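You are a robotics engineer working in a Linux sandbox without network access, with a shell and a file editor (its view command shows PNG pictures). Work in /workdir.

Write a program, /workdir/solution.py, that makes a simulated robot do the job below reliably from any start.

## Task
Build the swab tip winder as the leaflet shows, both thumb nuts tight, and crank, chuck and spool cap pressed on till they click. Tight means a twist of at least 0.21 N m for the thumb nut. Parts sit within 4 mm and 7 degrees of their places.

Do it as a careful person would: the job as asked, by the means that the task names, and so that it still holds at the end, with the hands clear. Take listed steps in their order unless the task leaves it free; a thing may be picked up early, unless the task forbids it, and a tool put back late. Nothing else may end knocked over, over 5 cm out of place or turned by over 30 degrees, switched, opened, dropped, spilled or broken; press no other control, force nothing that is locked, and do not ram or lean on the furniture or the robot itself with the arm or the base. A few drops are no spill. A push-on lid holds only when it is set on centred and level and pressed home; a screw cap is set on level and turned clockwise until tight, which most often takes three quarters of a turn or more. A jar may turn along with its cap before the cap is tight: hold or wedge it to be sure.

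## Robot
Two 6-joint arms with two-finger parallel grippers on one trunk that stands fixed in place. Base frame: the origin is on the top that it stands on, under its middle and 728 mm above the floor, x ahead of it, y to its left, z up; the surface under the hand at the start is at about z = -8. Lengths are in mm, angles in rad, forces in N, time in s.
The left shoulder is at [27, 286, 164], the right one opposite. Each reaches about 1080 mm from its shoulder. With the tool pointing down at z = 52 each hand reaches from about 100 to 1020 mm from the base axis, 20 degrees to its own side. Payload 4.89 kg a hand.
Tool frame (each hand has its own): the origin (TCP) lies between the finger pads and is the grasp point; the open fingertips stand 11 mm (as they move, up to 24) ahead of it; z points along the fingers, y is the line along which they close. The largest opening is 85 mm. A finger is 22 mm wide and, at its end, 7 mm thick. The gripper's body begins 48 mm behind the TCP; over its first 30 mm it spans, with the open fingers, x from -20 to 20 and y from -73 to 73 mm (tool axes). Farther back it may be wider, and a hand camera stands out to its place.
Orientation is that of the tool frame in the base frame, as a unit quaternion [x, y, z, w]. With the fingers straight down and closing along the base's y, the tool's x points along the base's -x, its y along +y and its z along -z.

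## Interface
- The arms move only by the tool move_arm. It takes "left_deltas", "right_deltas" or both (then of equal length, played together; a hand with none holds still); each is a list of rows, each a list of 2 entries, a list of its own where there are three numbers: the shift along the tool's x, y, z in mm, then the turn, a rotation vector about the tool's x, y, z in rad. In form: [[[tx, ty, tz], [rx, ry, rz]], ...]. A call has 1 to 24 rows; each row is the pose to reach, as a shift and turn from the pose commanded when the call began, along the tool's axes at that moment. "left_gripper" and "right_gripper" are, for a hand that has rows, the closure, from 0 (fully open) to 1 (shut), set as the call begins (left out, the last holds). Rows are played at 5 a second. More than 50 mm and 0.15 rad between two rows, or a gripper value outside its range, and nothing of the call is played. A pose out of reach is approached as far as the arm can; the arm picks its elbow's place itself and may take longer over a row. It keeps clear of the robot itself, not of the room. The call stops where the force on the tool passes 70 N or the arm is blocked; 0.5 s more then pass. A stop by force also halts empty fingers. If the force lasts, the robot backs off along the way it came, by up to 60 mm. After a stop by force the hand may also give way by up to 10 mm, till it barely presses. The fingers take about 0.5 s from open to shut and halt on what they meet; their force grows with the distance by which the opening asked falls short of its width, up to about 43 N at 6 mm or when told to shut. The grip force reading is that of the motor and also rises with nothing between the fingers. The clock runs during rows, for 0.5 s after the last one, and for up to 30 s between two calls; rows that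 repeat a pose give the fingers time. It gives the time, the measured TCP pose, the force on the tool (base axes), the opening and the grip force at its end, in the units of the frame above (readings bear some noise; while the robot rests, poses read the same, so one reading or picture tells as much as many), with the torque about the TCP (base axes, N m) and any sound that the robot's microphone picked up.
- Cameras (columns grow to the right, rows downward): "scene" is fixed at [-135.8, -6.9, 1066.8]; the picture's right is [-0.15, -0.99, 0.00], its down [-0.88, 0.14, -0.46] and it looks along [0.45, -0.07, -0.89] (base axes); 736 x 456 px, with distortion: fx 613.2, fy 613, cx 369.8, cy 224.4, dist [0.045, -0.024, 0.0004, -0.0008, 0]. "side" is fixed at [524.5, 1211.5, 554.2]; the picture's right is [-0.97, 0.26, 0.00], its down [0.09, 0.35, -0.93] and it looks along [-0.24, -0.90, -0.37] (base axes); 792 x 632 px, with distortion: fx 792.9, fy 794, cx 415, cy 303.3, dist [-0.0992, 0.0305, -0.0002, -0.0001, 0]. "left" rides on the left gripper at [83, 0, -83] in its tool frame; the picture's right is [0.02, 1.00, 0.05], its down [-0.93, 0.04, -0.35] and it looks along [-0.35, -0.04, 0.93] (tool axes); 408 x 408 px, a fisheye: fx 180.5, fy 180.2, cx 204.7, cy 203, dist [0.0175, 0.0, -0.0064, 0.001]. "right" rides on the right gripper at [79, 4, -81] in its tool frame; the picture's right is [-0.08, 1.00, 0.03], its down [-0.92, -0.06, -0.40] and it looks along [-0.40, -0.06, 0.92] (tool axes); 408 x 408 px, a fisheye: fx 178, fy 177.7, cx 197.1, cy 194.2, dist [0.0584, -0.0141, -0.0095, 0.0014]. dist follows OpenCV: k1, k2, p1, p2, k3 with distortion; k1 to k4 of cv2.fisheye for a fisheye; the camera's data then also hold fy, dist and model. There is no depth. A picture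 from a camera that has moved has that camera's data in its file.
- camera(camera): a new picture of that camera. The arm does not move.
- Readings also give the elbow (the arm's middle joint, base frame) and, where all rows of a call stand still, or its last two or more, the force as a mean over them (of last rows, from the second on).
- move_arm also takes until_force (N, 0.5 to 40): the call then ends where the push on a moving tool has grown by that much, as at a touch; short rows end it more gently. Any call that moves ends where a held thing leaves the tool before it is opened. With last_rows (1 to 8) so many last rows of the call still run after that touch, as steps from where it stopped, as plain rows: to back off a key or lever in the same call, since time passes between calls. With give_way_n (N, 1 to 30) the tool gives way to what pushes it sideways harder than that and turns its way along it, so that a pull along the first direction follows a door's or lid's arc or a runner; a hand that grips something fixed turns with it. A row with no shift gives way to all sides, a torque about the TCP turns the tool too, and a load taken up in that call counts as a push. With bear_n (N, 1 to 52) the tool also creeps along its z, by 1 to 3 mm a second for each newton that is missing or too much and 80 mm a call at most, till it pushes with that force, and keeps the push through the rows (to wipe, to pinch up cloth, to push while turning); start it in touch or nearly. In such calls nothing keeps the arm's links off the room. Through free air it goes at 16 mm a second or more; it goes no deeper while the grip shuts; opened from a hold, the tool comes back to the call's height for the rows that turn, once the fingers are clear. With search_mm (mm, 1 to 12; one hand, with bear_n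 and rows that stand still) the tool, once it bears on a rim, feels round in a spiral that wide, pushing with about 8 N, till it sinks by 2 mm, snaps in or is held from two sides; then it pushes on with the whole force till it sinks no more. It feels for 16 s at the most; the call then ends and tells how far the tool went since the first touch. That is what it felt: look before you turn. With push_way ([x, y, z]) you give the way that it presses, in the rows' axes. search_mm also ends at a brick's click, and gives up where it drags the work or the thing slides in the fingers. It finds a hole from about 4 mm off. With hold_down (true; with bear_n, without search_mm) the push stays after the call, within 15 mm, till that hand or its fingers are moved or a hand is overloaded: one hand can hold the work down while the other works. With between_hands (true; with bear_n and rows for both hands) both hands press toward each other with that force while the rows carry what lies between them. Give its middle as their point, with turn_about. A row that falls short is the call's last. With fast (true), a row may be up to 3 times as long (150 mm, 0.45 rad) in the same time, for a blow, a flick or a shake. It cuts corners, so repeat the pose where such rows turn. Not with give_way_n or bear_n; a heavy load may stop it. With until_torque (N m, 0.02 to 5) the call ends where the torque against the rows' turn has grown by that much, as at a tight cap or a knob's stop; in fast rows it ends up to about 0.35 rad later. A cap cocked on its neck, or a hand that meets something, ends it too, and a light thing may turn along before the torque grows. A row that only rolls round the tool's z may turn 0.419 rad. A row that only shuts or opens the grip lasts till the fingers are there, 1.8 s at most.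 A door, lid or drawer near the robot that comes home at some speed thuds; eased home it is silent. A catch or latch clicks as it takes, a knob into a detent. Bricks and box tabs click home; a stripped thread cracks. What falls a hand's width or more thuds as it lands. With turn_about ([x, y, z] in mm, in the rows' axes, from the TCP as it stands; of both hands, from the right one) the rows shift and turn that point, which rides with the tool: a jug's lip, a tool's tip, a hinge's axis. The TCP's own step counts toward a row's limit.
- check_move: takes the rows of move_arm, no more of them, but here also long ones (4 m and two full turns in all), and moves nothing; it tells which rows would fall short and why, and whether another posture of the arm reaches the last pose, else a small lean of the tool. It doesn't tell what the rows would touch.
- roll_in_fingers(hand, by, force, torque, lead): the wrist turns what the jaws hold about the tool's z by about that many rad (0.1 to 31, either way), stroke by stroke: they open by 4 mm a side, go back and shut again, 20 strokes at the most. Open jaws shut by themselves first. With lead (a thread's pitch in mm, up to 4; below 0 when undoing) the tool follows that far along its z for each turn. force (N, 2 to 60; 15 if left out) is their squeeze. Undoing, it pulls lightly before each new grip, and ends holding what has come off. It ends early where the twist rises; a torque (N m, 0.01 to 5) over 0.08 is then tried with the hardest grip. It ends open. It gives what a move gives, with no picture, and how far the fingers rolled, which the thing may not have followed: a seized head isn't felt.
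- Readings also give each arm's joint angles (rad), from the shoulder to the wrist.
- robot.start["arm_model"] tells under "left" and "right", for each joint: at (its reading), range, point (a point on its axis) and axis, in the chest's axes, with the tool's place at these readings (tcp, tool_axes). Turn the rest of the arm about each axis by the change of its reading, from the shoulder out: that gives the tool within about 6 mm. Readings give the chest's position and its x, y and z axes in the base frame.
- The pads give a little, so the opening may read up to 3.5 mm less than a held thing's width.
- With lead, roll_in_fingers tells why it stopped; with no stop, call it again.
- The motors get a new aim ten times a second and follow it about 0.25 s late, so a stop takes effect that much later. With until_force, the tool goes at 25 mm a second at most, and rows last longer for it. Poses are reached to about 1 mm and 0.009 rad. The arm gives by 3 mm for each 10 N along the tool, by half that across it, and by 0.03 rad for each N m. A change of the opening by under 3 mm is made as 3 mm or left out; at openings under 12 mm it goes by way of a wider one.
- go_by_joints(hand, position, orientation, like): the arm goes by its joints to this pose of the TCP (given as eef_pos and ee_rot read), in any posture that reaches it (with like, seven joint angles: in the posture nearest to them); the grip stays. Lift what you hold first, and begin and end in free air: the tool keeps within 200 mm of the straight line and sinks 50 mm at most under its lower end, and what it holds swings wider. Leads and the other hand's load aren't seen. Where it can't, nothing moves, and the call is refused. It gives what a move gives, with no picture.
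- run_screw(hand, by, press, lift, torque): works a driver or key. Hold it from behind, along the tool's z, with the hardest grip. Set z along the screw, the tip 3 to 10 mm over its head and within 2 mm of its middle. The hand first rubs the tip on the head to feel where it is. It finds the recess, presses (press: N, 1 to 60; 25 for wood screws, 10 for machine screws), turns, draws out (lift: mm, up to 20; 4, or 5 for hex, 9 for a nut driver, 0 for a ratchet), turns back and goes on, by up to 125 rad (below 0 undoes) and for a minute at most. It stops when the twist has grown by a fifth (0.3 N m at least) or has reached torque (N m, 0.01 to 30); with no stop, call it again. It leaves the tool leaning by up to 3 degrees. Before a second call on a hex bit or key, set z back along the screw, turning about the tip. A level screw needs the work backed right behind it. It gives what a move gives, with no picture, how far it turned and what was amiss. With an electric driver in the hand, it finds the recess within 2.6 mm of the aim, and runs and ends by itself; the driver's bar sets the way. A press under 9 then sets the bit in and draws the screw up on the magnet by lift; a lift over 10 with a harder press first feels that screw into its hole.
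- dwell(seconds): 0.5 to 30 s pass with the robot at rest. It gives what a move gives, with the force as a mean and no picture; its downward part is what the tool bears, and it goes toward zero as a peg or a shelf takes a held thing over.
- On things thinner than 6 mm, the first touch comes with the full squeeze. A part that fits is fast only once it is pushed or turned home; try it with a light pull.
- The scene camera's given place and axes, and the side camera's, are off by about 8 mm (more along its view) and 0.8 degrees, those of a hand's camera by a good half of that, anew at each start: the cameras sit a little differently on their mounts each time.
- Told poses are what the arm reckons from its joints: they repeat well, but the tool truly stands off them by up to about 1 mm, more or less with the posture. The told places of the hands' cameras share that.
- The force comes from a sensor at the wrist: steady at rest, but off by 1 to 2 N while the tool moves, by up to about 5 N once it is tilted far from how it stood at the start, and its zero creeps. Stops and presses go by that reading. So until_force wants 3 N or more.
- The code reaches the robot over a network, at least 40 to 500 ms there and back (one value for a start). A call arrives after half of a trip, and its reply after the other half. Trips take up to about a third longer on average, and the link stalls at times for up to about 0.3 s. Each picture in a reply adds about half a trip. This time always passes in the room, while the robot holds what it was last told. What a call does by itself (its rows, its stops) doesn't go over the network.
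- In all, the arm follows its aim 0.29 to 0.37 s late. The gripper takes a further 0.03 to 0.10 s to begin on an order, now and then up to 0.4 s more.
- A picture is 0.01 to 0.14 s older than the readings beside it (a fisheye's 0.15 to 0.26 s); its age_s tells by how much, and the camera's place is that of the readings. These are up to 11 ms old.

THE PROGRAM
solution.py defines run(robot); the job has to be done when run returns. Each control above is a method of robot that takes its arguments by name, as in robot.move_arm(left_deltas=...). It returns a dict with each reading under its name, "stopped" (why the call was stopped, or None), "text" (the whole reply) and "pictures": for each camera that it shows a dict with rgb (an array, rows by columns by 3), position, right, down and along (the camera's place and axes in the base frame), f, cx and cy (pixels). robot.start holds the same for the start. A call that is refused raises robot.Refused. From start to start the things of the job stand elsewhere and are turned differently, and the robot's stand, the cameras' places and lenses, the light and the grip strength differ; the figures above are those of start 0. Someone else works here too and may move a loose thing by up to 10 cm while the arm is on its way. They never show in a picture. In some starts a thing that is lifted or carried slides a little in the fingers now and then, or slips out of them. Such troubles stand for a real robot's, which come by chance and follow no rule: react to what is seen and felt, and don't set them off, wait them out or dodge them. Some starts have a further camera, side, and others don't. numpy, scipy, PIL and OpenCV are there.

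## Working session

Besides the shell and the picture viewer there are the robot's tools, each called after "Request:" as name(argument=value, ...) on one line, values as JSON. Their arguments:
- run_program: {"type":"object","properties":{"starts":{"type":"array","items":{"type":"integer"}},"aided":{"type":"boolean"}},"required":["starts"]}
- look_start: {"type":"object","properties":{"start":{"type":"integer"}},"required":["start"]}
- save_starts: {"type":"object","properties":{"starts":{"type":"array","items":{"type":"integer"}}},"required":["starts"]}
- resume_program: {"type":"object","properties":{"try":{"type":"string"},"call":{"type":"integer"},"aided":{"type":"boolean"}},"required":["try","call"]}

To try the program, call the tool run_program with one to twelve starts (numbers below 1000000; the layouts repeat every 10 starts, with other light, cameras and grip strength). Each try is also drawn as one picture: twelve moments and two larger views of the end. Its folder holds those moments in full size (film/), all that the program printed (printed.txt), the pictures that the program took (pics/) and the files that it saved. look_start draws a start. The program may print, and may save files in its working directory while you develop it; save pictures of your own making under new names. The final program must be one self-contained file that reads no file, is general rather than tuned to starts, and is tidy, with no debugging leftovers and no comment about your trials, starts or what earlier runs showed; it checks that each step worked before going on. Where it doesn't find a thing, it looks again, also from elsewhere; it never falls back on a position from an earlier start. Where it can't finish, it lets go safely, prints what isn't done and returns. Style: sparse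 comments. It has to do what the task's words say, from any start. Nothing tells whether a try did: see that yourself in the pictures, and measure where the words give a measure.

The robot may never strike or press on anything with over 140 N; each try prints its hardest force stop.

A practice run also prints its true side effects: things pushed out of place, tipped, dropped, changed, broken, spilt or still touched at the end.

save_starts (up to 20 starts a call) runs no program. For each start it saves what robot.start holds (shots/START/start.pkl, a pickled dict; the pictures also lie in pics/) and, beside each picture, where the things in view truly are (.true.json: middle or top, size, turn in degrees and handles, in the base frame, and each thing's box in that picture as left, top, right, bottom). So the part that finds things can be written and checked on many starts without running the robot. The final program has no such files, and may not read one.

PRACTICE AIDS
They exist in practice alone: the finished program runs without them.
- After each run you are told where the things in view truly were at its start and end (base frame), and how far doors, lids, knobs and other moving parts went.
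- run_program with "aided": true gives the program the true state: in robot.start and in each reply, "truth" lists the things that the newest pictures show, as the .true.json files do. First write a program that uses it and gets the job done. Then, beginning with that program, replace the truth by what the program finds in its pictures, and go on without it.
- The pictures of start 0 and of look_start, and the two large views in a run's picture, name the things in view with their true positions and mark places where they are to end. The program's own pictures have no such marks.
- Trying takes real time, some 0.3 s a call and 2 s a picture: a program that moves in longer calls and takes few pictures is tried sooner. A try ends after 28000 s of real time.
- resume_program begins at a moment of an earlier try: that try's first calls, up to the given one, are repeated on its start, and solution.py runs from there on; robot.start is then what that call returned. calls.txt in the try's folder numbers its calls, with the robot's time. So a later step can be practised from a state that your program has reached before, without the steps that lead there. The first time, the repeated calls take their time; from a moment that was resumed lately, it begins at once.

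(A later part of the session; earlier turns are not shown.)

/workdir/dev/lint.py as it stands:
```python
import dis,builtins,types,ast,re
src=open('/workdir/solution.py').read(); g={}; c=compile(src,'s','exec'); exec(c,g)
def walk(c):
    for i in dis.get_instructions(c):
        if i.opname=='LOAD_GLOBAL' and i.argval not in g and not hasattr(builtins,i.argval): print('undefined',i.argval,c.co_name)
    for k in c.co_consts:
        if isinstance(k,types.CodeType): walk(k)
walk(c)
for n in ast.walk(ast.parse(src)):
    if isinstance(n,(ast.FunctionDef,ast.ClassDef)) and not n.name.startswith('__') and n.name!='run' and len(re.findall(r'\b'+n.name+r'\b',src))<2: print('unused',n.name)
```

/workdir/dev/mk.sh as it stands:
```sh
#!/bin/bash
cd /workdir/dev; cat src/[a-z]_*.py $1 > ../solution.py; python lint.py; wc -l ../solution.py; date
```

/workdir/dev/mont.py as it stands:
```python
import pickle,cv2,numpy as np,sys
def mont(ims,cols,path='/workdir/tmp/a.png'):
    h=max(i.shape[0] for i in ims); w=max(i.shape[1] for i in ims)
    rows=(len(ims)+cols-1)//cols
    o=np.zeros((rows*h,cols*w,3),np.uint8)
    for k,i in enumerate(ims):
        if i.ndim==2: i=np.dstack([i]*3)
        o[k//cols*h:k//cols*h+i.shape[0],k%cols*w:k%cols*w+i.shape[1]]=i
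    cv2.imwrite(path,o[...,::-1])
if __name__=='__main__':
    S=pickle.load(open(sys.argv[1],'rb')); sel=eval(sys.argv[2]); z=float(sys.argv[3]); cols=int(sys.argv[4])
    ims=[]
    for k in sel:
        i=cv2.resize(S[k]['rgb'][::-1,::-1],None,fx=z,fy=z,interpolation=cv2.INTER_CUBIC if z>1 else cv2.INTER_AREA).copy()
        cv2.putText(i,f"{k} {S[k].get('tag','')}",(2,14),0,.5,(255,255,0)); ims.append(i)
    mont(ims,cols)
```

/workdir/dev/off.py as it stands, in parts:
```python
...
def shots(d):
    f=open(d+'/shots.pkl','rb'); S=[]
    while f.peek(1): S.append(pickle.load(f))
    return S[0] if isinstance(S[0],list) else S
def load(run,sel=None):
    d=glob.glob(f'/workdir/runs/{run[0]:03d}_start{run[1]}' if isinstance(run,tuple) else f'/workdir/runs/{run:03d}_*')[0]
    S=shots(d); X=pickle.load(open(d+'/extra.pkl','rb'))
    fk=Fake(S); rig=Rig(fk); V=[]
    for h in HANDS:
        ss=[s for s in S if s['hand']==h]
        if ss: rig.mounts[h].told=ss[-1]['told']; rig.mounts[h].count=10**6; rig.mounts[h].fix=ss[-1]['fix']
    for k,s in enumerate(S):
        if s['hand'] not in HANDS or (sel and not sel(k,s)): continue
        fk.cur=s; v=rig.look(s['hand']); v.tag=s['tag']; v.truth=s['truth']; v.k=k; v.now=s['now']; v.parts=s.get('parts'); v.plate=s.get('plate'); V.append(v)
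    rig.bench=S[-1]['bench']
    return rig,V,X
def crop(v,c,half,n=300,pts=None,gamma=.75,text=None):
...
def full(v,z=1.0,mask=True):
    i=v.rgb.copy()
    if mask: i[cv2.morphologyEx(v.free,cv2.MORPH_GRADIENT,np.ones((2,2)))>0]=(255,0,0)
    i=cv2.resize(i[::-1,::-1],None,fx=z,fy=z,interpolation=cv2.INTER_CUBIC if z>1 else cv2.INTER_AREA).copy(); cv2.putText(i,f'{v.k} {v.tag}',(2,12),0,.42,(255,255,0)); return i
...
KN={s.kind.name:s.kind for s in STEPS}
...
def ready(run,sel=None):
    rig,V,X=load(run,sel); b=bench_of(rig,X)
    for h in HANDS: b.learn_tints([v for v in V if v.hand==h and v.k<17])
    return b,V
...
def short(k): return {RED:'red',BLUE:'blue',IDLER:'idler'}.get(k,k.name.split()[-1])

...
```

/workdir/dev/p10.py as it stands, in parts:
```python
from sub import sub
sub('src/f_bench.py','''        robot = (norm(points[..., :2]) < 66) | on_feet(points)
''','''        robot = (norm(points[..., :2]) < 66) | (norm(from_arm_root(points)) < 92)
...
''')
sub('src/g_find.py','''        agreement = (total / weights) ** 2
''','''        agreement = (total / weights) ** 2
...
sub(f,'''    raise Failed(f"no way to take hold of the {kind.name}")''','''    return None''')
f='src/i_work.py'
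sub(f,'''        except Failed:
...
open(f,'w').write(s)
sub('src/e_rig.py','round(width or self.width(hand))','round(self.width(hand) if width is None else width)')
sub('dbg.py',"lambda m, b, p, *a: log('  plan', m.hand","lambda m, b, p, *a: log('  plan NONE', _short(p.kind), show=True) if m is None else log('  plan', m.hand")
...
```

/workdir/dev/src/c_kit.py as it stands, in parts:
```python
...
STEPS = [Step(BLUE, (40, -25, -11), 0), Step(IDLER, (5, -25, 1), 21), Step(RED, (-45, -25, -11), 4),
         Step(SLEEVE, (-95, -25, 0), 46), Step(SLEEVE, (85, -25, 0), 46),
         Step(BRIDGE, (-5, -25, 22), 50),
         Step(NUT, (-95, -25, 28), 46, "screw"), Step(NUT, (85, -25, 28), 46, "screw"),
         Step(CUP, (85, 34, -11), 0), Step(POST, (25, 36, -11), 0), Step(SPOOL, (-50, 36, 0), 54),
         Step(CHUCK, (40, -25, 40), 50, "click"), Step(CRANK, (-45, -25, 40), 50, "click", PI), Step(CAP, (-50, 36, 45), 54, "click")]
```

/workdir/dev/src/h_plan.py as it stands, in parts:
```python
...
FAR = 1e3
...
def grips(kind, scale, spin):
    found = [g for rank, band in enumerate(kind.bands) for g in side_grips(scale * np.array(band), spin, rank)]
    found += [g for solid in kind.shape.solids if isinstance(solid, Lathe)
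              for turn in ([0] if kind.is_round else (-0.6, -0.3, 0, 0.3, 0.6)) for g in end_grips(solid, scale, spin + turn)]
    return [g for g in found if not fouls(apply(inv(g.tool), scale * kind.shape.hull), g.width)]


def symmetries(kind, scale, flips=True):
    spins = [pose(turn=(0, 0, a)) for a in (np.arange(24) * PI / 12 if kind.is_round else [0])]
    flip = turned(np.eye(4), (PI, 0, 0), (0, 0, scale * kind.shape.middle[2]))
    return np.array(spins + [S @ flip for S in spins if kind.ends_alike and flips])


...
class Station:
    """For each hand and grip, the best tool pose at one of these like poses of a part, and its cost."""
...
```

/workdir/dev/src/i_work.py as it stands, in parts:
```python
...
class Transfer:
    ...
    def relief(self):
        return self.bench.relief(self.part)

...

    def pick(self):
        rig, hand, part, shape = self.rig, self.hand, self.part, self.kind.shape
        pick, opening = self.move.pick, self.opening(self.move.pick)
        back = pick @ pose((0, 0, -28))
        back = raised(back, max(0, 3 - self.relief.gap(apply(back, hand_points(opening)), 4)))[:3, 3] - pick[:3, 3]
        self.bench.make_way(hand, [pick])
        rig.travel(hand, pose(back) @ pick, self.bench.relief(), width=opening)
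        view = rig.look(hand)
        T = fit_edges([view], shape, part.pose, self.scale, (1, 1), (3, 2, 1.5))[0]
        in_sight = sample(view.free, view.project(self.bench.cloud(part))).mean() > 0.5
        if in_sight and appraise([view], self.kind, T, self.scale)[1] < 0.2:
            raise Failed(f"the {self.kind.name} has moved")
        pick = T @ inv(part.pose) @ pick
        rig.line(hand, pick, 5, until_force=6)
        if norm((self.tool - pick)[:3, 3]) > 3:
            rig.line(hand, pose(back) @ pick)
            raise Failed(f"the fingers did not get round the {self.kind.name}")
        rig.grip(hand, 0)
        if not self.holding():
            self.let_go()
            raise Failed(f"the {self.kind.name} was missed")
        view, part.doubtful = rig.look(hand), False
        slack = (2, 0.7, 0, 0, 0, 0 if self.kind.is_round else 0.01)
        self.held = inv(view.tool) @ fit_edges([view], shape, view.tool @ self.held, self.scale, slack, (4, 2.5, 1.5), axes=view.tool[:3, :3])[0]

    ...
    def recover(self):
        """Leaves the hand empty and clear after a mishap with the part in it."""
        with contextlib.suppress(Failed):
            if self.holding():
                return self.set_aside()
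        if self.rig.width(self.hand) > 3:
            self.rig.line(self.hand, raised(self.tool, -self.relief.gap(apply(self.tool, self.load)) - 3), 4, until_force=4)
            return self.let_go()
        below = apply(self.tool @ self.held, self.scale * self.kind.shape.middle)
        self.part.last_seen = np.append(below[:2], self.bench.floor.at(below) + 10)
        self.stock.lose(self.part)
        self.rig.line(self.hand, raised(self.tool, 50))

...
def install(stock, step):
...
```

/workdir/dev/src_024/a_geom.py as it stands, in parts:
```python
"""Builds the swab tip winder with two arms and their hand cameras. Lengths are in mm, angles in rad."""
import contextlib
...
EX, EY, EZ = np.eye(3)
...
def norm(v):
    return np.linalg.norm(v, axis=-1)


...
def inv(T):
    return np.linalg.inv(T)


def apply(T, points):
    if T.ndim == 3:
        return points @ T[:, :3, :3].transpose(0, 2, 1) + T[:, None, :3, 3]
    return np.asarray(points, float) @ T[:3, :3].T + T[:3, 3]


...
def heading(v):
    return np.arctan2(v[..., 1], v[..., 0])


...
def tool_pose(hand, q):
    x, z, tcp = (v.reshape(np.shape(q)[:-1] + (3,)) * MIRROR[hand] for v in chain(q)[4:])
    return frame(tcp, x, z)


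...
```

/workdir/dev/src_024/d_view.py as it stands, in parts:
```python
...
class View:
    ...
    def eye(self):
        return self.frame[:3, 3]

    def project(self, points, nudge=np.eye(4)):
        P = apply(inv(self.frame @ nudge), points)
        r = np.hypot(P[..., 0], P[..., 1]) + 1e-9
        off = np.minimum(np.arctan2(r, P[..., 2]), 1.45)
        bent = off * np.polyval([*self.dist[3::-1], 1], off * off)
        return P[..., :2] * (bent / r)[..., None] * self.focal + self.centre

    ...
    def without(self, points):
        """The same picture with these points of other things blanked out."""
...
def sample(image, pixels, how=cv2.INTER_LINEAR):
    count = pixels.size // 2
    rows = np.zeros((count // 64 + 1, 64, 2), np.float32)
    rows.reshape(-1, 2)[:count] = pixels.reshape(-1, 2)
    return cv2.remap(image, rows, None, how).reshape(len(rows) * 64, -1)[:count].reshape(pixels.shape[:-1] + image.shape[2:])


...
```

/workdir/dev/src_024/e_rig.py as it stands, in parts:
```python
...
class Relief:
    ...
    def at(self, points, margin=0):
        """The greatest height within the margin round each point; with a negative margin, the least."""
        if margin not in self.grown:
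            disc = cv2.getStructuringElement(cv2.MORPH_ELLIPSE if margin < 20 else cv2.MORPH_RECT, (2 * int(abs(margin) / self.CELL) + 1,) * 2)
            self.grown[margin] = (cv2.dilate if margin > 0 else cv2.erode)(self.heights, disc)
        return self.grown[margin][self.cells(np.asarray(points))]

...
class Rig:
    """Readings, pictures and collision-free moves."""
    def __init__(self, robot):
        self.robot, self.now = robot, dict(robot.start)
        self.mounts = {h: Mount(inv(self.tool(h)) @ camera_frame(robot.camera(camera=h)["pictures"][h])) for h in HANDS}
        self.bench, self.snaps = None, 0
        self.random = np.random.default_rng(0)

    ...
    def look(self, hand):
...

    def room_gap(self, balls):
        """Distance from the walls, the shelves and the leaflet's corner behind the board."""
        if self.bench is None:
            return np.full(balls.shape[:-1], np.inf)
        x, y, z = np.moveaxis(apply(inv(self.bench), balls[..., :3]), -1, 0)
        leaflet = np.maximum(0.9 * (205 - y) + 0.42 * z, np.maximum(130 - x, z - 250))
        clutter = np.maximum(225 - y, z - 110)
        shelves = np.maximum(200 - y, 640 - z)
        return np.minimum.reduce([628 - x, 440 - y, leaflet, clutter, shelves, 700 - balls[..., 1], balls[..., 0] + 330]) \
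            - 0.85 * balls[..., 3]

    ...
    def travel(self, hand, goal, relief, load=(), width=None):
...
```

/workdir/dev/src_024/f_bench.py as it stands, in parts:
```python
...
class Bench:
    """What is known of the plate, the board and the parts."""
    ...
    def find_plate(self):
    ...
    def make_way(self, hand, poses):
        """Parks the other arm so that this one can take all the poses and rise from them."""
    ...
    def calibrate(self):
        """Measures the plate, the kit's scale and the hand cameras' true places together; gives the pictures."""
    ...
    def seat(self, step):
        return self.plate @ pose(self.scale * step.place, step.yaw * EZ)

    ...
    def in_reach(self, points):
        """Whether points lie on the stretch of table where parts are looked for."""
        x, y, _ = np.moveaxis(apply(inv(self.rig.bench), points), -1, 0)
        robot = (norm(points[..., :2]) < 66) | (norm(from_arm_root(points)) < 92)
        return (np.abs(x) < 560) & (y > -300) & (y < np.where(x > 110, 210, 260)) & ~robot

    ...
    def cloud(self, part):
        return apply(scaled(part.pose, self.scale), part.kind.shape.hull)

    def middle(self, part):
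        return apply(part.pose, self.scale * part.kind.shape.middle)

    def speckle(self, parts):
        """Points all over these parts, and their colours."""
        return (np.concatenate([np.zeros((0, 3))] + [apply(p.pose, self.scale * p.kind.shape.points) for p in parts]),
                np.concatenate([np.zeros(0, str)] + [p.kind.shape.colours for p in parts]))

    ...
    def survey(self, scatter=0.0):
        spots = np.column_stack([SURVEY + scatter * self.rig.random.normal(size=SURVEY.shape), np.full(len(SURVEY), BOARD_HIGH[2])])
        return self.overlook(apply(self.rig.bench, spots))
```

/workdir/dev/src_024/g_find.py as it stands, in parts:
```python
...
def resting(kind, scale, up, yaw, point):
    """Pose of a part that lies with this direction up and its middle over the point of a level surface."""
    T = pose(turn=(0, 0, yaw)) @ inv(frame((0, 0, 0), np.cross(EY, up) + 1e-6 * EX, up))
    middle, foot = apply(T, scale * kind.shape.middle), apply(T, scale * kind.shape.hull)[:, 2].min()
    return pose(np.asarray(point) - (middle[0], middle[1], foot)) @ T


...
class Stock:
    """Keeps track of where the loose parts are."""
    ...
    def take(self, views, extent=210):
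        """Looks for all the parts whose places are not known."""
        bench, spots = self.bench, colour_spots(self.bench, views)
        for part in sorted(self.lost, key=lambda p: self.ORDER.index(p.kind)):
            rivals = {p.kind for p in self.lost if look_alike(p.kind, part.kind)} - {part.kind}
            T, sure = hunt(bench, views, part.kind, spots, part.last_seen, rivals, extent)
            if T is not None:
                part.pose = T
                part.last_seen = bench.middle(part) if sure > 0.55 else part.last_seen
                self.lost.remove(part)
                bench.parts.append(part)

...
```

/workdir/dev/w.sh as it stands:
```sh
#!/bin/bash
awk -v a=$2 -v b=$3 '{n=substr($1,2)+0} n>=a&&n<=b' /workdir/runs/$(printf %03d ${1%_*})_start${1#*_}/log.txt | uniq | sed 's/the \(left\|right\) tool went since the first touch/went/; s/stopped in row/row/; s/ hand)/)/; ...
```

View /workdir/tmp/a.png

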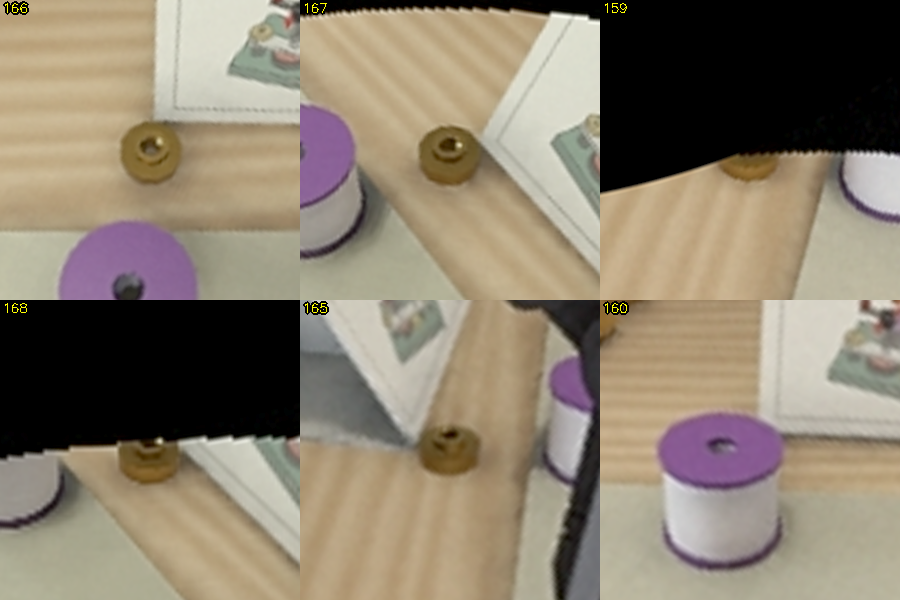

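```bash
cd /workdir/dev; export OMP_NUM_THREADS=1 OPENBLAS_NUM_THREADS=1; cat > k8.py <<'E'
from off import *
import os
for run in [(26,k) for k in (70,71,72,73,74,75,77,78,79)]+[(23,66)]:
    d=f'/workdir/runs/{run[0]:03d}_start{run[1]}'; f=open(d+'/shots.pkl','rb'); S=[pickle.load(f) for _ in range(32)]
    B=S[-1]['bench']; X=pickle.load(open(d+'/extra.pkl','rb')); seen={}
    for s in S:
        for t in s['truth'] or []:
            if t['name'] not in KN: seen[t['name']]=t
    o=f"{run} s={X['scale']:.3f} "
    for n,t in seen.items():
        c=apply(inv(B),t['centre'])
        if 'tip winder' in n: o+=f" LEAF {c.round()} {t['size']} {(t['turn']-np.degrees(heading(B[:3,0]))):.0f}"
        elif 'small orange' in n: o+=f" SHIRT {c.round()} {t.get('size')}"
        elif run[1]==70 and abs(c[0])<900 and abs(c[1])<600 and c[2]>-100: print(n,c.round(),t.get('size'))
    print(o)
b,V=ready((26,78),lambda k,s:k<32); 
# top view mosaic
xs,ys=np.meshgrid(np.arange(-600,650,1.25),np.arange(460,-340,-1.25)); P=apply(b.rig.bench,np.dstack([xs,ys,0*xs-34*b.scale]))
best=np.full(xs.shape,1e9); img=np.zeros(xs.shape+(3,),np.uint8)
for v in V:
    px=v.project(P); d=norm(P-v.eye)**2/(v.eye[2]-P[...,2])+1e9*(sample(v.free,px)<.99); m=d<best; img[m]=sample(v.rgb,px)[m]; best=np.minimum(best,d)
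for y in range(-300,450,50): img[int((460-y)/1.25),::6]=(0,0,255); cv2.putText(img,str(y),(0,int((460-y)/1.25)),0,.4,(255,255,0))
for x in range(-500,650,100): img[::6,int((x+600)/1.25)]=(0,0,255); cv2.putText(img,str(x),(int((x+600)/1.25),12),0,.4,(255,255,0))
mont([img],1)
E
python k8.py
```

```text
winder base [-0. -1. 16.] [229.0, 124.0, 72.0]
cream assembly board [  5.  43. -19.] [743.0, 267.0, 25.0]Traceback (most recent call last):
  File "/workdir/dev/k8.py", line 12, in <module>
    if 'tip winder' in n: o+=f" LEAF {c.round()} {t['size']} {(t['turn']-np.degrees(heading(B[:3,0]))):.0f}"
                                                               ~^^^^^^^^
KeyError: 'turn'
```

View /workdir/tmp/a.png

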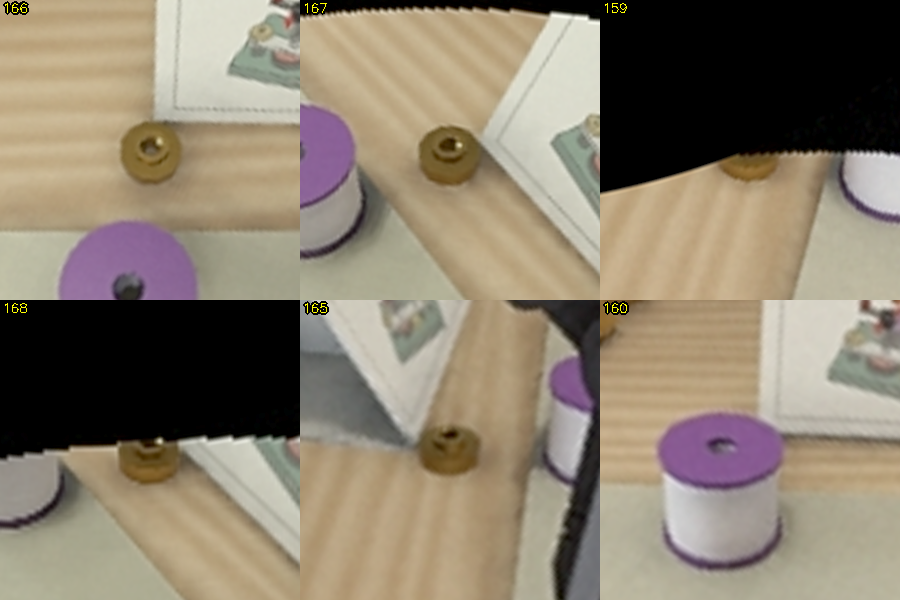

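```bash
cd /workdir/dev; export OMP_NUM_THREADS=1 OPENBLAS_NUM_THREADS=1; sed -i "s/t\['turn'\]/[v for k,v in t.items() if 'turn' in k or 'yaw' in k][0]/" k8.py; python k8.py
```

```text
winder base [-0. -1. 16.] [229.0, 124.0, 72.0]
cream assembly board [  5.  43. -19.] [743.0, 267.0, 25.0]
(26, 70) s=0.954  SHIRT [-26. 344.   0.] None LEAF [394. 290. 101.] [420.0, 193.0, 265.0] 0
(26, 71) s=0.941  LEAF [341. 300. 102.] [420.0, 193.0, 265.0] 2 SHIRT [-25. 343.   1.] None
(26, 72) s=0.932  LEAF [373. 314. 102.] [420.0, 193.0, 265.0] 2 SHIRT [-25. 343.   1.] None
(26, 73) s=0.958  SHIRT [-25. 344.  -0.] None LEAF [363. 322. 101.] [420.0, 193.0, 265.0] 2
(26, 74) s=0.954  LEAF [374. 308. 102.] [420.0, 193.0, 265.0] 2
(26, 75) s=0.932  LEAF [403. 314. 102.] [420.0, 193.0, 265.0] -1 SHIRT [-25. 344.   1.] None
(26, 77) s=0.969  LEAF [377. 323. 101.] [420.0, 193.0, 265.0] 3 SHIRT [-24. 345.  -0.] None
(26, 78) s=0.982  LEAF [381. 328. 100.] [420.0, 193.0, 265.0] -1 SHIRT [-26. 345.  -1.] None
(26, 79) s=0.976  LEAF [399. 317. 101.] [420.0, 193.0, 265.0] 2 SHIRT [-25. 344.  -0.] None
(23, 66) s=0.995  LEAF [336. 318. 100.] [420.0, 193.0, 265.0] -5 SHIRT [-25. 346.  -1.] None
```

View /workdir/tmp/a.png

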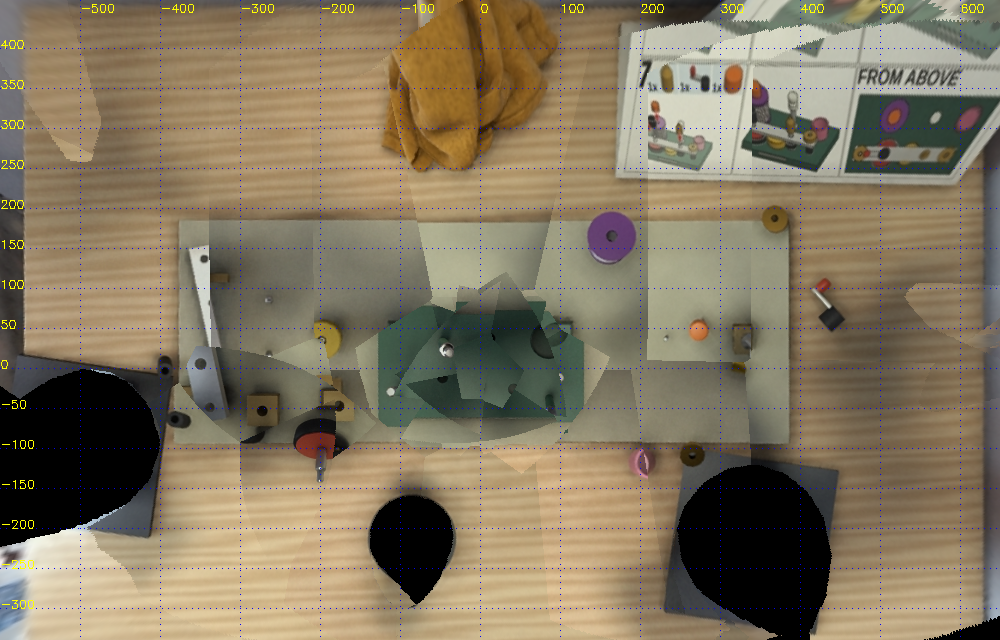

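```bash
cd /workdir/dev; export OMP_NUM_THREADS=1 OPENBLAS_NUM_THREADS=1; cat > k9.py <<'E'
from off import *
run=eval(sys.argv[1]); kind=eval(sys.argv[2]); st=[s for s in STEPS if s.kind is kind][0]
b,V=ready(run,lambda k,s:k<17); b.parts=[]
every=[g for g in grips(kind,b.scale,0)]; every=every[::3]
for y in (400,340,300,270,245,225,205,185,120,0,-120,-170,-220,-270,-320):
    row=''
    for x in range(-560,601,40):
        c=apply(b.rig.bench,(x,y,0)); c[2]=b.floor.at(c)
        T=resting(kind,b.scale,EZ,0,c)
        s=Station(b,every,T@symmetries(kind,b.scale,False),b.ground)
        ok=s.costs.min()<FAR; row+=' '+('#' if ok and b.in_reach(c) else 'o' if ok else 'x' if b.in_reach(c) else '.')
    print(f'{y:5d}',row,flush=True)
E
(timeout 560 python k9.py "(26,78)" NUT > /tmp/a.txt &  timeout 560 python k9.py "(26,70)" SPOOL > /tmp/b.txt; wait); cat /tmp/a.txt /tmp/b.txt; nproc
```

```text
  400  . . . . . . . . . . . . . . . . . . . . . . . . . . . . . .
  340  . . . . . . . . . . . . . . . . . . . . . . . . . . . . . .
  300  . . . . . . . . . . . . . . . . . . . . . . . . . . . . . .
  270  . . . . . . . . . . . . . . . . . . . . . . . . . . . . . .
  245  . x x x x x x x x x x x x x x x x . . . . . . . . . . . . .
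  225  . x x x x x x x x x x x x x x x x . . . . . . . . . . . . .
  205  . x # # # # # # # # # # # # # # # x x x x x x x x x x x . .
  185  o # # # # x x x x x x x x x x x x x x x x x x x x x x x . .
  120  o # # # # # x # # # # # # # # # # # # # # # # # # # # # o o
    0  o x x x # # # # # # # x # # # # # x # # # # # # # # # # o o
 -120  . . . . x # # # # # # # # # # # # # # # # x x x x # # # o .
 -170  . . . x # # # # # # # . . . # # # # # # x . . . . x # # o .
 -220  o # # # # # # # # # # . . . # # # # # # x . . . . x # # . .
 -270  o # # # # # # # # # # x . # # # # # # # # . . . . # # # . .
 -320  o o o o o o o o o o o . . o o o o o o o o o o . o o o o o .
  400  . . . . . . . . . . . . . . . . . . . . . . . . . . . . . .
  340  . . . . . . . . . . . . . . . . . . . . . . . . . . . . . .
  300  . . . . . . . . . . . . . . . . . . . . . . . . . . . . . .
  270  . . . . . . . . . . . . . . . . . . . . . . . . . . . . . .
  245  . x x x x x x x x x x x x x x x x . . . . . . . . . . . . .
  225  . x x x x x x x x x x x x x x x x . . . . . . . . . . . . .
  205  o # # # # # # # # # # # # # # # # x x x x x x x x x x x x .
  185  o # # # # # # # # # # # # # # # # # # # # # # # # # # # x .
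  120  o # # # # # # # # # # # # # # # # # # # # # # # # # # # # o
    0  o # # # # # # # # # # # # # # # # # # # # # # # # # # # o o
 -120  o # # # # x x # # # # # # # # # # # # # # # # # . . . . . .
 -170  o # # x . . . . # # # # # # # # x # # # # # # # x . . . . .
 -220  o # # x . . . . x # # # # # # . . . # # # # # # # x . . . .
 -270  . # # x . . . . # # # # # # # . . . # # # # # # # # x x . .
 -320  o o o o . . . o o o o o o o o o . . o o o o o o o o o . . .
1
```

```bash
cd /workdir/dev; export OMP_NUM_THREADS=1 OPENBLAS_NUM_THREADS=1; cat > k10.py <<'E'
from off import *
import os
for d in sorted(glob.glob('/workdir/runs/0[12]*')):
    if not os.path.exists(d+'/shots.pkl') or int(d.split('/')[-1][:3])<13: continue
    try: S=shots(d)
    except Exception as e: continue
    B=S[-1].get('bench'); 
    if B is None: continue
    known={}; touched=set(); o=[]
    for k,s in enumerate(S):
        tag=s['tag'].split()
        for t in s['truth'] or []:
            if t['name'] not in KN: continue
            n=short(KN[t['name']]); c=np.array(t['centre'])
            if n in touched: continue
            L=known.setdefault(n,[])
            if not any(norm(c-p)<12 for p in L):
                if len(L)>=(2 if n in('nut','sleeve') else 1):
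                    p=min(L,key=lambda p:norm(p-c)); o.append(f"{n}@{k}({' '.join(tag[1:])}) {apply(inv(B),p)[:2].round()}->{apply(inv(B),c)[:2].round()}")
                L.append(c)
        if len(tag)>2 and tag[2]=='pick': touched.add(tag[1])
    print(d.split('/')[-1],len(S),*o) if o else print('.',end='')
E
python k10.py
```

```text
...015_start2 218 spool@99(nut inspect) [183. 144.]->[143.  80.]
.015_start4 176 cup@102(cup inspect) [169. -34.]->[161.  58.]
.....016_start2 228 red@43(red inspect) [-167. -110.]->[-222. -151.]
.....017_start31 52 idler@38(idler inspect) [-145.    8.]->[-152.   90.]
....018_start29 174 idler@41(idler pick) [-101.  -98.]->[-164. -168.]
....019_start37 204 cup@106(cup inspect) [ 223. -128.]->[ 210. -208.]
.....021_start41 192 red@44(red inspect) [-193. -136.]->[-295. -114.] red@52(red inspect) [-295. -114.]->[-307. -119.]
021_start42 149 nut@74(nut pick) [284. 130.]->[248.  76.]
....021_start53 157 idler@38(idler inspect) [-75. 114.]->[-166.  104.]
......023_start54 288 nut@113(nut inspect) [ 249. -121.]->[ 208. -169.]
.023_start58 284 cap@190(post locate) [272.  55.]->[270.  37.]
........026_start75 268 chuck@114(nut pick) [220. -16.]->[169.  55.]
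026_start77 268 sleeve@72(sleeve inspect) [-257.    2.]->[-180.    7.]
..
```

```bash
cd /workdir/dev; export OMP_NUM_THREADS=1 OPENBLAS_NUM_THREADS=1; cat sub.py; python - <<'E'
def sub(f,a,b):
    s=open('src/'+f).read(); assert s.count(a)==1,(f,a,s.count(a)); open('src/'+f,'w').write(s.replace(a,b))
sub('e_rig.py','''        self.bench, self.snaps = None, 0
''','''        self.bench, self.snaps, self.setbacks = None, 0, (0, 0)
''')
sub('e_rig.py','''    def room_gap(self, balls):''','''    def admit(self, point):
        """Takes the table to be free as far back as this point, where a part lies."""
        x, y, _ = apply(inv(self.bench), point)
        self.setbacks = max(0, y - 173) * (x > 110), max(0, y - 173)

    def room_gap(self, balls):''')
sub('e_rig.py','0.9 * (205 - y)','0.9 * (205 + self.setbacks[0] - y)')
sub('e_rig.py','np.maximum(225 - y,','np.maximum(225 + self.setbacks[1] - y,')
sub('f_bench.py','np.where(x > 110, 210, 260)','np.where(x > 110, 232, 260)')
sub('g_find.py','''            part.last_seen = bench.middle(part)
        return views''','''            part.last_seen = bench.middle(part)
            bench.rig.admit(part.last_seen)
        return views''')
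sub('i_work.py','''        with contextlib.suppress(Failed):
            rig.travel(hand, tool_pose(hand, bench.parks[hand][0]), bench.relief(), width=85)''','''        park = tool_pose(hand, bench.parks[hand][0])
        with contextlib.suppress(Failed):
            bench.make_way(hand, [park])
            rig.travel(hand, park, bench.relief(), width=85)''')
E
sed -i 's/        T=resting(kind,b.scale,EZ,0,c)/        T=resting(kind,b.scale,EZ,0,c); b.rig.admit(c)/; s/for y in (400.*/for y in (255,230,205):/' k9.py; python k9.py "(26,78)" NUT; ./mk.sh dbg.py
```

```text
def sub(f,a,b,n=1):
    s=open(f).read(); assert s.count(a)>=1,(f,a); assert n==0 or s.count(a)==n,(f,a,s.count(a)); open(f,'w').write(s.replace(a,b))
  255  o # # # # # # # # # # # # # # # # o o o o o o o o o o o o .
  230  o # # # # # # # # # # # # # # # # # # # # # # # # # # # o .
  205  o # # # # # # # # # # # # # # # # # # # # # # # # # # # o .
1961 ../solution.py
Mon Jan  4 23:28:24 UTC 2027
```

Request:
resume_program(try="026_start78", call=697, aided=true)

```text
start 78: the program ran to its end; ended at 1449 s after 2 calls; force stops 0; side effects: none; picture: runs/027_start78/film.png
truly, at the start (base frame, mm): large red wheel middle [94.0, 125.0, 27.0], turned -76.0 degrees; yellow idler wheel middle [238.0, 140.0, 16.0], turned -139.0 degrees; small blue wheel middle [104.0, 198.0, 38.0], turned 104.0 degrees; spacer sleeve middle [174.0, 336.0, 7.0], turned -162.0 degrees; spacer sleeve middle [105.0, 298.0, 19.0], turned -9.0 degrees; bridge bar middle [221.0, 282.0, 23.0], turned -160.0 degrees; cotton spool middle [396.0, -191.0, 28.0], turned 111.0 degrees; guide post middle [312.0, -374.0, 47.0], turned 8.0 degrees; wetting cup middle [135.0, -271.0, 14.0], turned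 158.0 degrees; thumb nut middle [154.0, -332.0, 5.0], turned -104.0 degrees; thumb nut middle [452.0, -398.0, 15.0], turned -18.0 degrees; hand crank middle [365.0, -473.0, 5.0], turned -130.0 degrees; brass chuck middle [262.0, -377.0, 17.0], turned 176.0 degrees; orange spool cap middle [314.0, -318.0, 15.0], turned 25.0 degrees; tip winder leaflet middle [600.0, -386.0, 129.0], turned -83.0 degrees; small orange t-shirt middle [560.0, 19.0, 28.0], its own corners (two of the hem, then the upper outer ends) [[482.0, 1.0, -2.0], [553.0, 21.0, -3.0], [622.0, -72.0, -3.0], [495.0, 86.0, -3.0]], the middle of its top edge [646.0, 7.0, 1.0], 21% lying open
truly, at the end (base frame, mm): large red wheel middle [191.0, -14.0, 49.0], turned 136.0 degrees; yellow idler wheel middle [198.0, -63.0, 37.0], turned -55.0 degrees; small blue wheel middle [203.0, -97.0, 49.0], turned -147.0 degrees; spacer sleeve middle [209.0, -141.0, 40.0], turned 89.0 degrees; bridge bar middle [196.0, -53.0, 54.0], turned -82.0 degrees; cotton spool middle [396.0, -191.0, 28.0], turned 111.0 degrees; guide post middle [312.0, -374.0, 47.0], turned 8.0 degrees; wetting cup middle [135.0, -271.0, 14.0], turned 158.0 degrees; thumb nut middle [184.0, 34.0, 64.0], turned -146.0 degrees; thumb nut middle [463.0, -189.0, 3.0], turned 170.0 degrees; hand crank middle [365.0, -473.0, 5.0], turned -130.0 degrees; brass chuck middle [262.0, -377.0, 17.0], turned 176.0 degrees; orange spool cap middle [314.0, -318.0, 15.0], turned 25.0 degrees; cream assembly board middle [266.0, -54.0, 9.0], turned -82.0 degrees; winder base middle [222.0, -55.0, 45.0], turned -82.0 degrees; small orange t-shirt middle [560.0, 19.0, 28.0], its own corners (two of the hem, then the upper outer ends) [[482.0, 1.0, -2.0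], [553.0, 21.0, -3.0], [622.0, -72.0, -3.0], [495.0, 86.0, -3.0]], the middle of its top edge [646.0, 7.0, 1.0], 21% lying open
step too long None
done 0 sim 1448 wall 1727 cpu 2 MB 90
```

```bash
cd /workdir/dev; cat dbg.py > e12.py; cat >> e12.py <<'E'
def _run(robot, first=7, last=8):
    _G['t0'] = robot.start['time_s']
    rig = Rig(robot); bench = Bench(rig)
    bench.find_plate(); views = bench.calibrate(); stock = Stock(bench)
    for step in STEPS[:first]:
        p = stock.lost.pop(0); p.pose, p.seated = bench.seat(step), True; bench.parts.append(p)
    stock.take(views + bench.survey())
    for step in STEPS[first:last]: install(stock, step)
E
./mk.sh e12.py
```

```text
1969 ../solution.py
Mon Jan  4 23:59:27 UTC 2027
```

Request:
resume_program(try="026_start78", call=697, aided=true)

```text
start 78: the program ran to its end; ended at 2126 s after 282 calls; force stops 0; side effects: none; picture: runs/028_start78/film.png
truly, at the start (base frame, mm): large red wheel middle [94.0, 125.0, 27.0], turned -76.0 degrees; yellow idler wheel middle [238.0, 140.0, 16.0], turned -139.0 degrees; small blue wheel middle [104.0, 198.0, 38.0], turned 104.0 degrees; spacer sleeve middle [174.0, 336.0, 7.0], turned -162.0 degrees; spacer sleeve middle [105.0, 298.0, 19.0], turned -9.0 degrees; bridge bar middle [221.0, 282.0, 23.0], turned -160.0 degrees; cotton spool middle [396.0, -191.0, 28.0], turned 111.0 degrees; guide post middle [312.0, -374.0, 47.0], turned 8.0 degrees; wetting cup middle [135.0, -271.0, 14.0], turned 158.0 degrees; thumb nut middle [154.0, -332.0, 5.0], turned -104.0 degrees; thumb nut middle [452.0, -398.0, 15.0], turned -18.0 degrees; hand crank middle [365.0, -473.0, 5.0], turned -130.0 degrees; brass chuck middle [262.0,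 -377.0, 17.0], turned 176.0 degrees; orange spool cap middle [314.0, -318.0, 15.0], turned 25.0 degrees; tip winder leaflet middle [600.0, -386.0, 129.0], turned -83.0 degrees; small orange t-shirt middle [560.0, 19.0, 28.0], its own corners (two of the hem, then the upper outer ends) [[482.0, 1.0, -2.0], [553.0, 21.0, -3.0], [622.0, -72.0, -3.0], [495.0, 86.0, -3.0]], the middle of its top edge [646.0, 7.0, 1.0], 21% lying open
truly, at the end (base frame, mm): large red wheel middle [190.0, -15.0, 49.0], turned 136.0 degrees; yellow idler wheel middle [196.0, -64.0, 37.0], turned -56.0 degrees; small blue wheel middle [201.0, -98.0, 49.0], turned -148.0 degrees; spacer sleeve middle [207.0, -142.0, 40.0], turned 88.0 degrees; spacer sleeve middle [183.0, 33.0, 40.0], turned -3.0 degrees; bridge bar middle [195.0, -54.0, 54.0], turned -83.0 degrees; cotton spool middle [396.0, -191.0, 28.0], turned 111.0 degrees; guide post middle [312.0, -374.0, 47.0], turned 8.0 degrees; wetting cup middle [135.0, -271.0, 14.0], turned 158.0 degrees; thumb nut middle [184.0, 33.0, 64.0], turned -147.0 degrees; thumb nut middle [207.0, -141.0, 64.0], turned -86.0 degrees; hand crank middle [365.0, -473.0, 5.0], turned -130.0 degrees; brass chuck middle [262.0, -377.0, 17.0], turned 176.0 degrees; orange spool cap middle [314.0, -318.0, 15.0], turned 25.0 degrees; winder base middle [220.0, -56.0, 45.0], turned -82.0 degrees; cream assembly board middle [266.0, -54.0, 9.0], turned -82.0 degrees
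#142 t=1675   FAILED in pick : the thumb nut has moved
done 1 sim 2125 wall 935 cpu 70 MB 293
```

```bash
cd /workdir/dev; ./w.sh 28_78 100 300 190
```

```text
#117 t=1606 survey 13
#117 t=1606 hunt spool at [ 395. -191.7 29.3] tilt 0 TRUE d=[ 1. 0.7 -1.3] tilt 0 [shot 31] 0.85
#117 t=1606 hunt cup at [ 134.8 -271.7 17.2] tilt 0 TRUE d=[ 0.2 0.7 -3.2] tilt 0 [shot 31] 0.66
#117 t=1606 hunt crank at [ 364.2 -473.1 5.9] tilt 90 TRUE d=[ 0.8 0.1 -0.9] tilt 91 [shot 31] 0.81
#117 t=1606 hunt cap at [ 313.5 -318.1 16.2] tilt 0 TRUE d=[ 0.5 0.1 -1.2] tilt 0 [shot 31] 0.88
#117 t=1606 hunt nut at [ 462.5 -190.2 2.8] tilt 180 TRUE d=[0.5 1.2 0.2] tilt 180 [shot 31] 0.77
#117 t=1606 hunt chuck at [ 261.2 -377.6 17.6] tilt 90 TRUE d=[ 0.8 0.6 -0.6] tilt 90 [shot 31] 0.85
#117 t=1606 hunt post at [ 311.3 -373.9 47.5] tilt 0 TRUE d=[ 0.7 -0.1 -0.5] tilt 0 [shot 31] 0.73
#117 t=1606 == thumb nut
#137 t=1655 inspect 4 0.80 nut at [ 462.5 -189.6 2.3] tilt 180 TRUE d=[0.5 0.6 0.7] tilt 180 [shot 35]
#137 t=1655 plan right slant 160 w 29 stage room [ 9.7 49. ]
#142 t=1675 FAILED in pick : the thumb nut has moved
#156 t=1698 inspect 4 0.77 nut at [ 462.7 -189.8 2. ] tilt 180 TRUE d=[0.3 0.8 1. ] tilt 180 [shot 40]
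#156 t=1698 plan left slant 180 w 29 stage room [ 5.5 48. ]
#168 t=1734 pick [74] held [-0.2 0. -0. ] [ 0. -0. 0.] w -0.7 nut at [ 464.6 -189.3 2.7] tilt 180 TRUE d=[-1.6 0.3 0.3] tilt 180 [shot 42]
#172 t=1743 until_force=3 | row 12 (left): touch
#172 t=1743 let_go [ 0.9 -0.5 -0.3] F [-0.9 0.7 0.3]
#192 t=1779 inspect 4 0.79 nut at [338.3 -8.9 14. ] tilt 180 TRUE d=[ 0.7 -0.1 1. ] tilt 180 [shot 46]
#192 t=1779 plan right slant 125 w 29 stage room [22.9 28.7]
#200 t=1803 pick [74] held [-0.1 -0.4 -0. ] [ 0. 0. -0.] w 0.7 nut at [337.6 -9.5 13.9] tilt 180 TRUE d=[0.4 1.5 1.1] tilt 180 [shot 48]
#204 t=1814 until_force=3 | row 11 (right): touch
#204 t=1814 let_go [0.3 0.1 0.9] F [2.5 0.6 0.1]
#221 t=1843 inspect 4 0.76 nut at [338.2 -8.4 22. ] tilt 90 TRUE d=[-0.2 0.4 0. ] tilt 90 [shot 52]
#221 t=1843 plan left slant 35 w 29 stage room [29.6 42.4]
#231 t=1873 pick [73] held [ 0.2 -0.1 -0. ] [ 0. -0. 0.] w 0.7 nut at [338.2 -8. 23. ] tilt 90 TRUE d=[-0.2 0. -1. ] tilt 90 [shot 54]
#235 t=1883 until_force=3 | row 11 (left): touch
#235 t=1883 let_go [0.3 0.1 1. ] F [0. 0.4 0.4]
#256 t=1918 inspect 4 0.84 nut at [341. -5.7 14.8] tilt 0 TRUE d=[0. 0.7 0.2] tilt 0 [shot 58]
#256 t=1918 plan right slant 0 w 29 final room [48. 47.9]
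#264 t=1932 pick [84] held [-0.2 -0.2 -0. ] [ 0. -0. -0.] w 0.7 nut at [341.8 -5.5 14.8] tilt 0 TRUE d=[-0.8 -0.5 0.2] tilt 0 [shot 60]
#268 t=1937 plate True [-0.1 0.1] -0.03 0.75
#268 t=1937 watch True [14, 59, 56, 91, 89, 60, 46] held [-0.2 -0.2 0. ] [ 0. -0. -0.] w 0.7 nut at [ 209.3 -141. 99.3] tilt 0 TRUE d=[-0.3 -0. 0.7] tilt 0 [shot 61]
#270 t=1942 until_force=5 | row 8 (right): touch
#270 t=1942 sink [0.4 0.5 8.6] F [ 1.1 -0.2 -0.3]
#271 t=2004 roll_in_fingers by=25 force=20 torque=0.3 lead=1.23 | fingers rolled: 18.675 | strokes: 7
#272 t=2066 roll_in_fingers by=25 force=20 torque=0.3 lead=1.23 | fingers rolled: 15.708 | strokes: 6
#273 t=2112 roll_in_fingers by=25 force=20 torque=0.3 lead=1.23 | fingers rolled: 8.5 | strokes: 5 | stopped: the twist at the wrist rose to the torque asked for
#274 t=2114 tighten [-1.7 -0.5 27.8] F [ 1.2 -0.1 0.2]
#282 t=2125 plate True [-1. -0.4] -0.43 0.71
#282 t=2125 confirm True 0.73 [0.9 0.5 0. ] nut at [ 206.7 -141.9 63.9] tilt 0 TRUE d=[0.3 0.9 0.1] tilt 0 [shot 63]
```

```bash
cd /workdir/dev; export OMP_NUM_THREADS=1; python - <<'E'
from off import *
rig,V,X=load((28,78),lambda k,s:k in (36,41))
mont([full(v) for v in V]+[crop(V[0],(462.5,-189.6,2.3),50,408)],3)
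E
```

```text
(no output)
```

View /workdir/tmp/a.png

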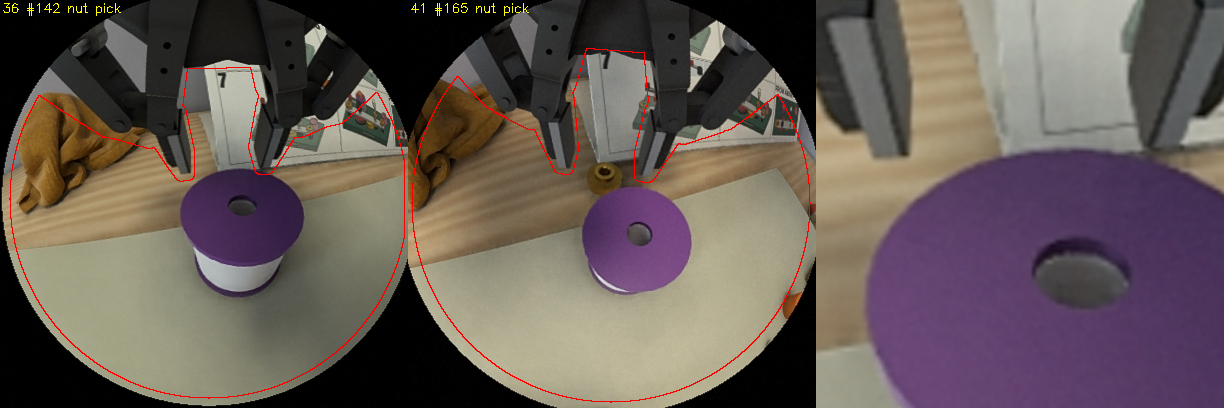

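```bash
cd /workdir/dev; export OMP_NUM_THREADS=1 OPENBLAS_NUM_THREADS=1; python - <<'E'
def sub(f,a,b):
    s=open('src/'+f).read(); assert s.count(a)==1,(f,a,s.count(a)); open('src/'+f,'w').write(s.replace(a,b))
sub('i_work.py','''    def pick(self):''','''    def look(self):
        """A picture with the parts that stand in front of this one blanked out."""
        view, points = self.rig.look(self.hand), self.bench.speckle([p for p in self.bench.parts if p is not self.part])[0]
        return view.without(points[norm(points - view.eye) < norm(self.bench.cloud(self.part) - view.eye).min()])

    def pick(self):''')
sub('i_work.py','''        view = rig.look(hand)
        T = fit''','''        view = self.look()
        T = fit''')
sub('i_work.py','view, part.doubtful = rig.look(hand), False','view, part.doubtful = self.look(), False')
E
for s in 70 71 72 73 74 75 77 78 79; do echo -n "$s: "; grep -c CHAOS ../runs/026_start$s/log.txt; grep "FAILED\|confirm False\|blocked\|short by\|OOR\|70 N" ../runs/026_start$s/log.txt | grep -v "chaos drop" | sed 's/  */ /g; s/t=[0-9]* //' | cut -c1-110; done
```

```text
70: 14
#713 FAILED in travel : the left hand was stopped on its way
#1386 FAILED in watch : the orange spool cap is not in the fingers
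71: 11
#248 FAILED in pick : the fingers did not get round the small blue wheel
#272 FAILED in pick : the fingers did not get round the small blue wheel
#301 FAILED in pick : the fingers did not get round the small blue wheel
#954 FAILED in travel : the left hand was stopped on its way
72: 10
73: 13
#1002 check_move | right hand would fall short: row 3, 4, 5, 6, 7 (row 3: the arm would meet the robot's body;
74: 11
75: 10
77: 13
78: 6
#998 FAILED in locate : the thumb nut was not found
#998 FAILED in travel : no clear way for the left hand
79: 11
#1153 confirm False 0.68 [2.3 3.8 0. ] chuck at [226.1 -91.6 81.7] tilt 0 TRUE d=[ 1.9 0.6 -2.7] tilt 0 [shot 
```

```bash
cd /workdir/dev; ./w.sh 26_79 1135 1155 200;  ./w.sh 26_70 700 716 200; ./w.sh 26_71 195 400 130 | grep -v "until_force\|let_go\|plate"
```

```text
#1136 t=2112 pick [63] held [-0.8 -0.1 -0. ] [-0. -0. -0.] w -0.3 chuck at [ 388.4 -121.9 17.7] tilt 0 TRUE d=[-0.4 -1.1 0.3] tilt 0 [shot 225]
#1140 t=2116 plate True [0.1 0.2] 0.04 0.55
#1140 t=2116 watch True [17, 56, 52, 55, 56, 35, 33] held [-0.9 -0.1 -0.1] [-0. 0. 0.] w -0.3 chuck at [228.1 -91.3 106.6] tilt 0 TRUE d=[-0.1 -1.7 0.4] tilt 0 [shot 226]
#1142 t=2119 until_force=5 | row 5 (right): touch
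#1143 t=2121 until_force=5 | row 4 (right): touch
#1144 t=2124 bear_n=10 search_mm=3 | went: [-0.5, 1.1, -8.4] | heard: snap | row 3 (right): sank
#1144 t=2124 press 10 3 [-0. 1.6 -0. ] F [0. 1.7 1.7]
#1144 t=2124 sink [-0. 1.6 -0. ] F [0. 1.7 1.7]
#1144 t=2124 let_go [-0. 1.6 -0. ] F [0. 1.7 1.7]
#1153 t=2134 plate True [-0.1 0.4] 0.02 0.74
#1153 t=2134 confirm False 0.68 [2.3 3.8 0. ] chuck at [226.1 -91.6 81.7] tilt 0 TRUE d=[ 1.9 0.6 -2.7] tilt 0 [shot 228]
#1153 t=2134 == hand crank

#704 t=1182 inspect 2 0.88 nut at [389.7 -82.5 9.2] tilt 0 TRUE d=[-0.7 0.5 0.8] tilt 0 [shot 151]
#704 t=1182 plan left slant 0 w 28 final room [16.9 47.5]
#710 t=1192 pick [90] held [0.2 0.1 0. ] [-0. -0. -0.] w -0.6 nut at [390.3 -81.9 9.5] tilt 0 TRUE d=[-1.3 -0.1 0.5] tilt 0 [shot 153]
#713 t=1197 | row 12 (left): the held thing left the tool
#713 t=1197 FAILED in travel : the left hand was stopped on its way
#713 t=1197 LOSE nut [333.3 22.3 12. ] 

#203 t=293 inspect 4 0.48 blue at [143.9 87.6 15.2] tilt 90 TRUE d=[0.1 0.4 0.8] tilt 93 [shot 49]
#203 t=293 plan NONE blue
#212 t=340 draw_out blue at [131.4 95.9 15.2] tilt 90 TRUE d=[12.6 -7.9 0.8] tilt 93 [shot 49]
#212 t=340 LOSE blue [131.4 95.9 15.2] 
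#225 t=350 hunt blue at [135.2 94.7 13.6] tilt 106 TRUE d=[-1.2 0.3 1.4] tilt 106 [shot 53] 0.41
#241 t=382 inspect 4 0.50 blue at [134.4 94.8 14.1] tilt 106 TRUE d=[-0.4 0.2 0.9] tilt 106 [shot 57]
#241 t=382 plan left slant 105 w 9 stage room [21.2 33.7]
#248 t=409 FAILED in pick : the fingers did not get round the small blue wheel
#263 t=432 inspect 4 0.49 blue at [134.4 94.6 14.1] tilt 106 TRUE d=[-0.4 0.4 0.9] tilt 106 [shot 62]
#263 t=432 plan right slant 125 w 9 stage room [48.8 33.7]
#272 t=464 FAILED in pick : the fingers did not get round the small blue wheel
#292 t=503 inspect 4 0.52 blue at [134.5 94.8 14.1] tilt 106 TRUE d=[-0.5 0.2 0.9] tilt 106 [shot 67]
#292 t=503 plan right slant 125 w 9 stage room [37. 33.7]
#301 t=535 FAILED in pick : the fingers did not get round the small blue wheel
#317 t=564 inspect 4 0.51 blue at [134.6 94.6 14.1] tilt 106 TRUE d=[-0.6 0.4 0.9] tilt 106 [shot 72]
#328 t=585 draw_out blue at [119.8 97.5 14.1] tilt 106 TRUE d=[14.2 -2.5 0.9] tilt 106 [shot 72]
#348 t=622 inspect 4 0.49 blue at [126.4 96.8 13.6] tilt 106 TRUE d=[0.6 0.2 1.4] tilt 106 [shot 76]
#348 t=622 plan left slant 105 w 24 stage room [45.8 31.8]
#354 t=644 pick [54] held [ 0.6 0.5 -0. ] [-0. -0. -0.] w -0.6 blue at [126.6 95.3 13.5] tilt 107 TRUE d=[0.4 1.7 1.5] tilt 106 [s
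#377 t=679 inspect 4 0.54 blue at [304.3 148.1 16.1] tilt 90 TRUE d=[-0.3 0.9 -0.1] tilt 90 [shot 82]
#377 t=679 plan left slant 48 w 24 stage room [34.4 48.9]
#385 t=706 pick [44] held [-0.7 -0.1 -0. ] [0. 0. 0.] w -0.6 blue at [304.1 150.2 16.8] tilt 90 TRUE d=[-0.1 -1.2 -0.8] tilt 90 [s
```

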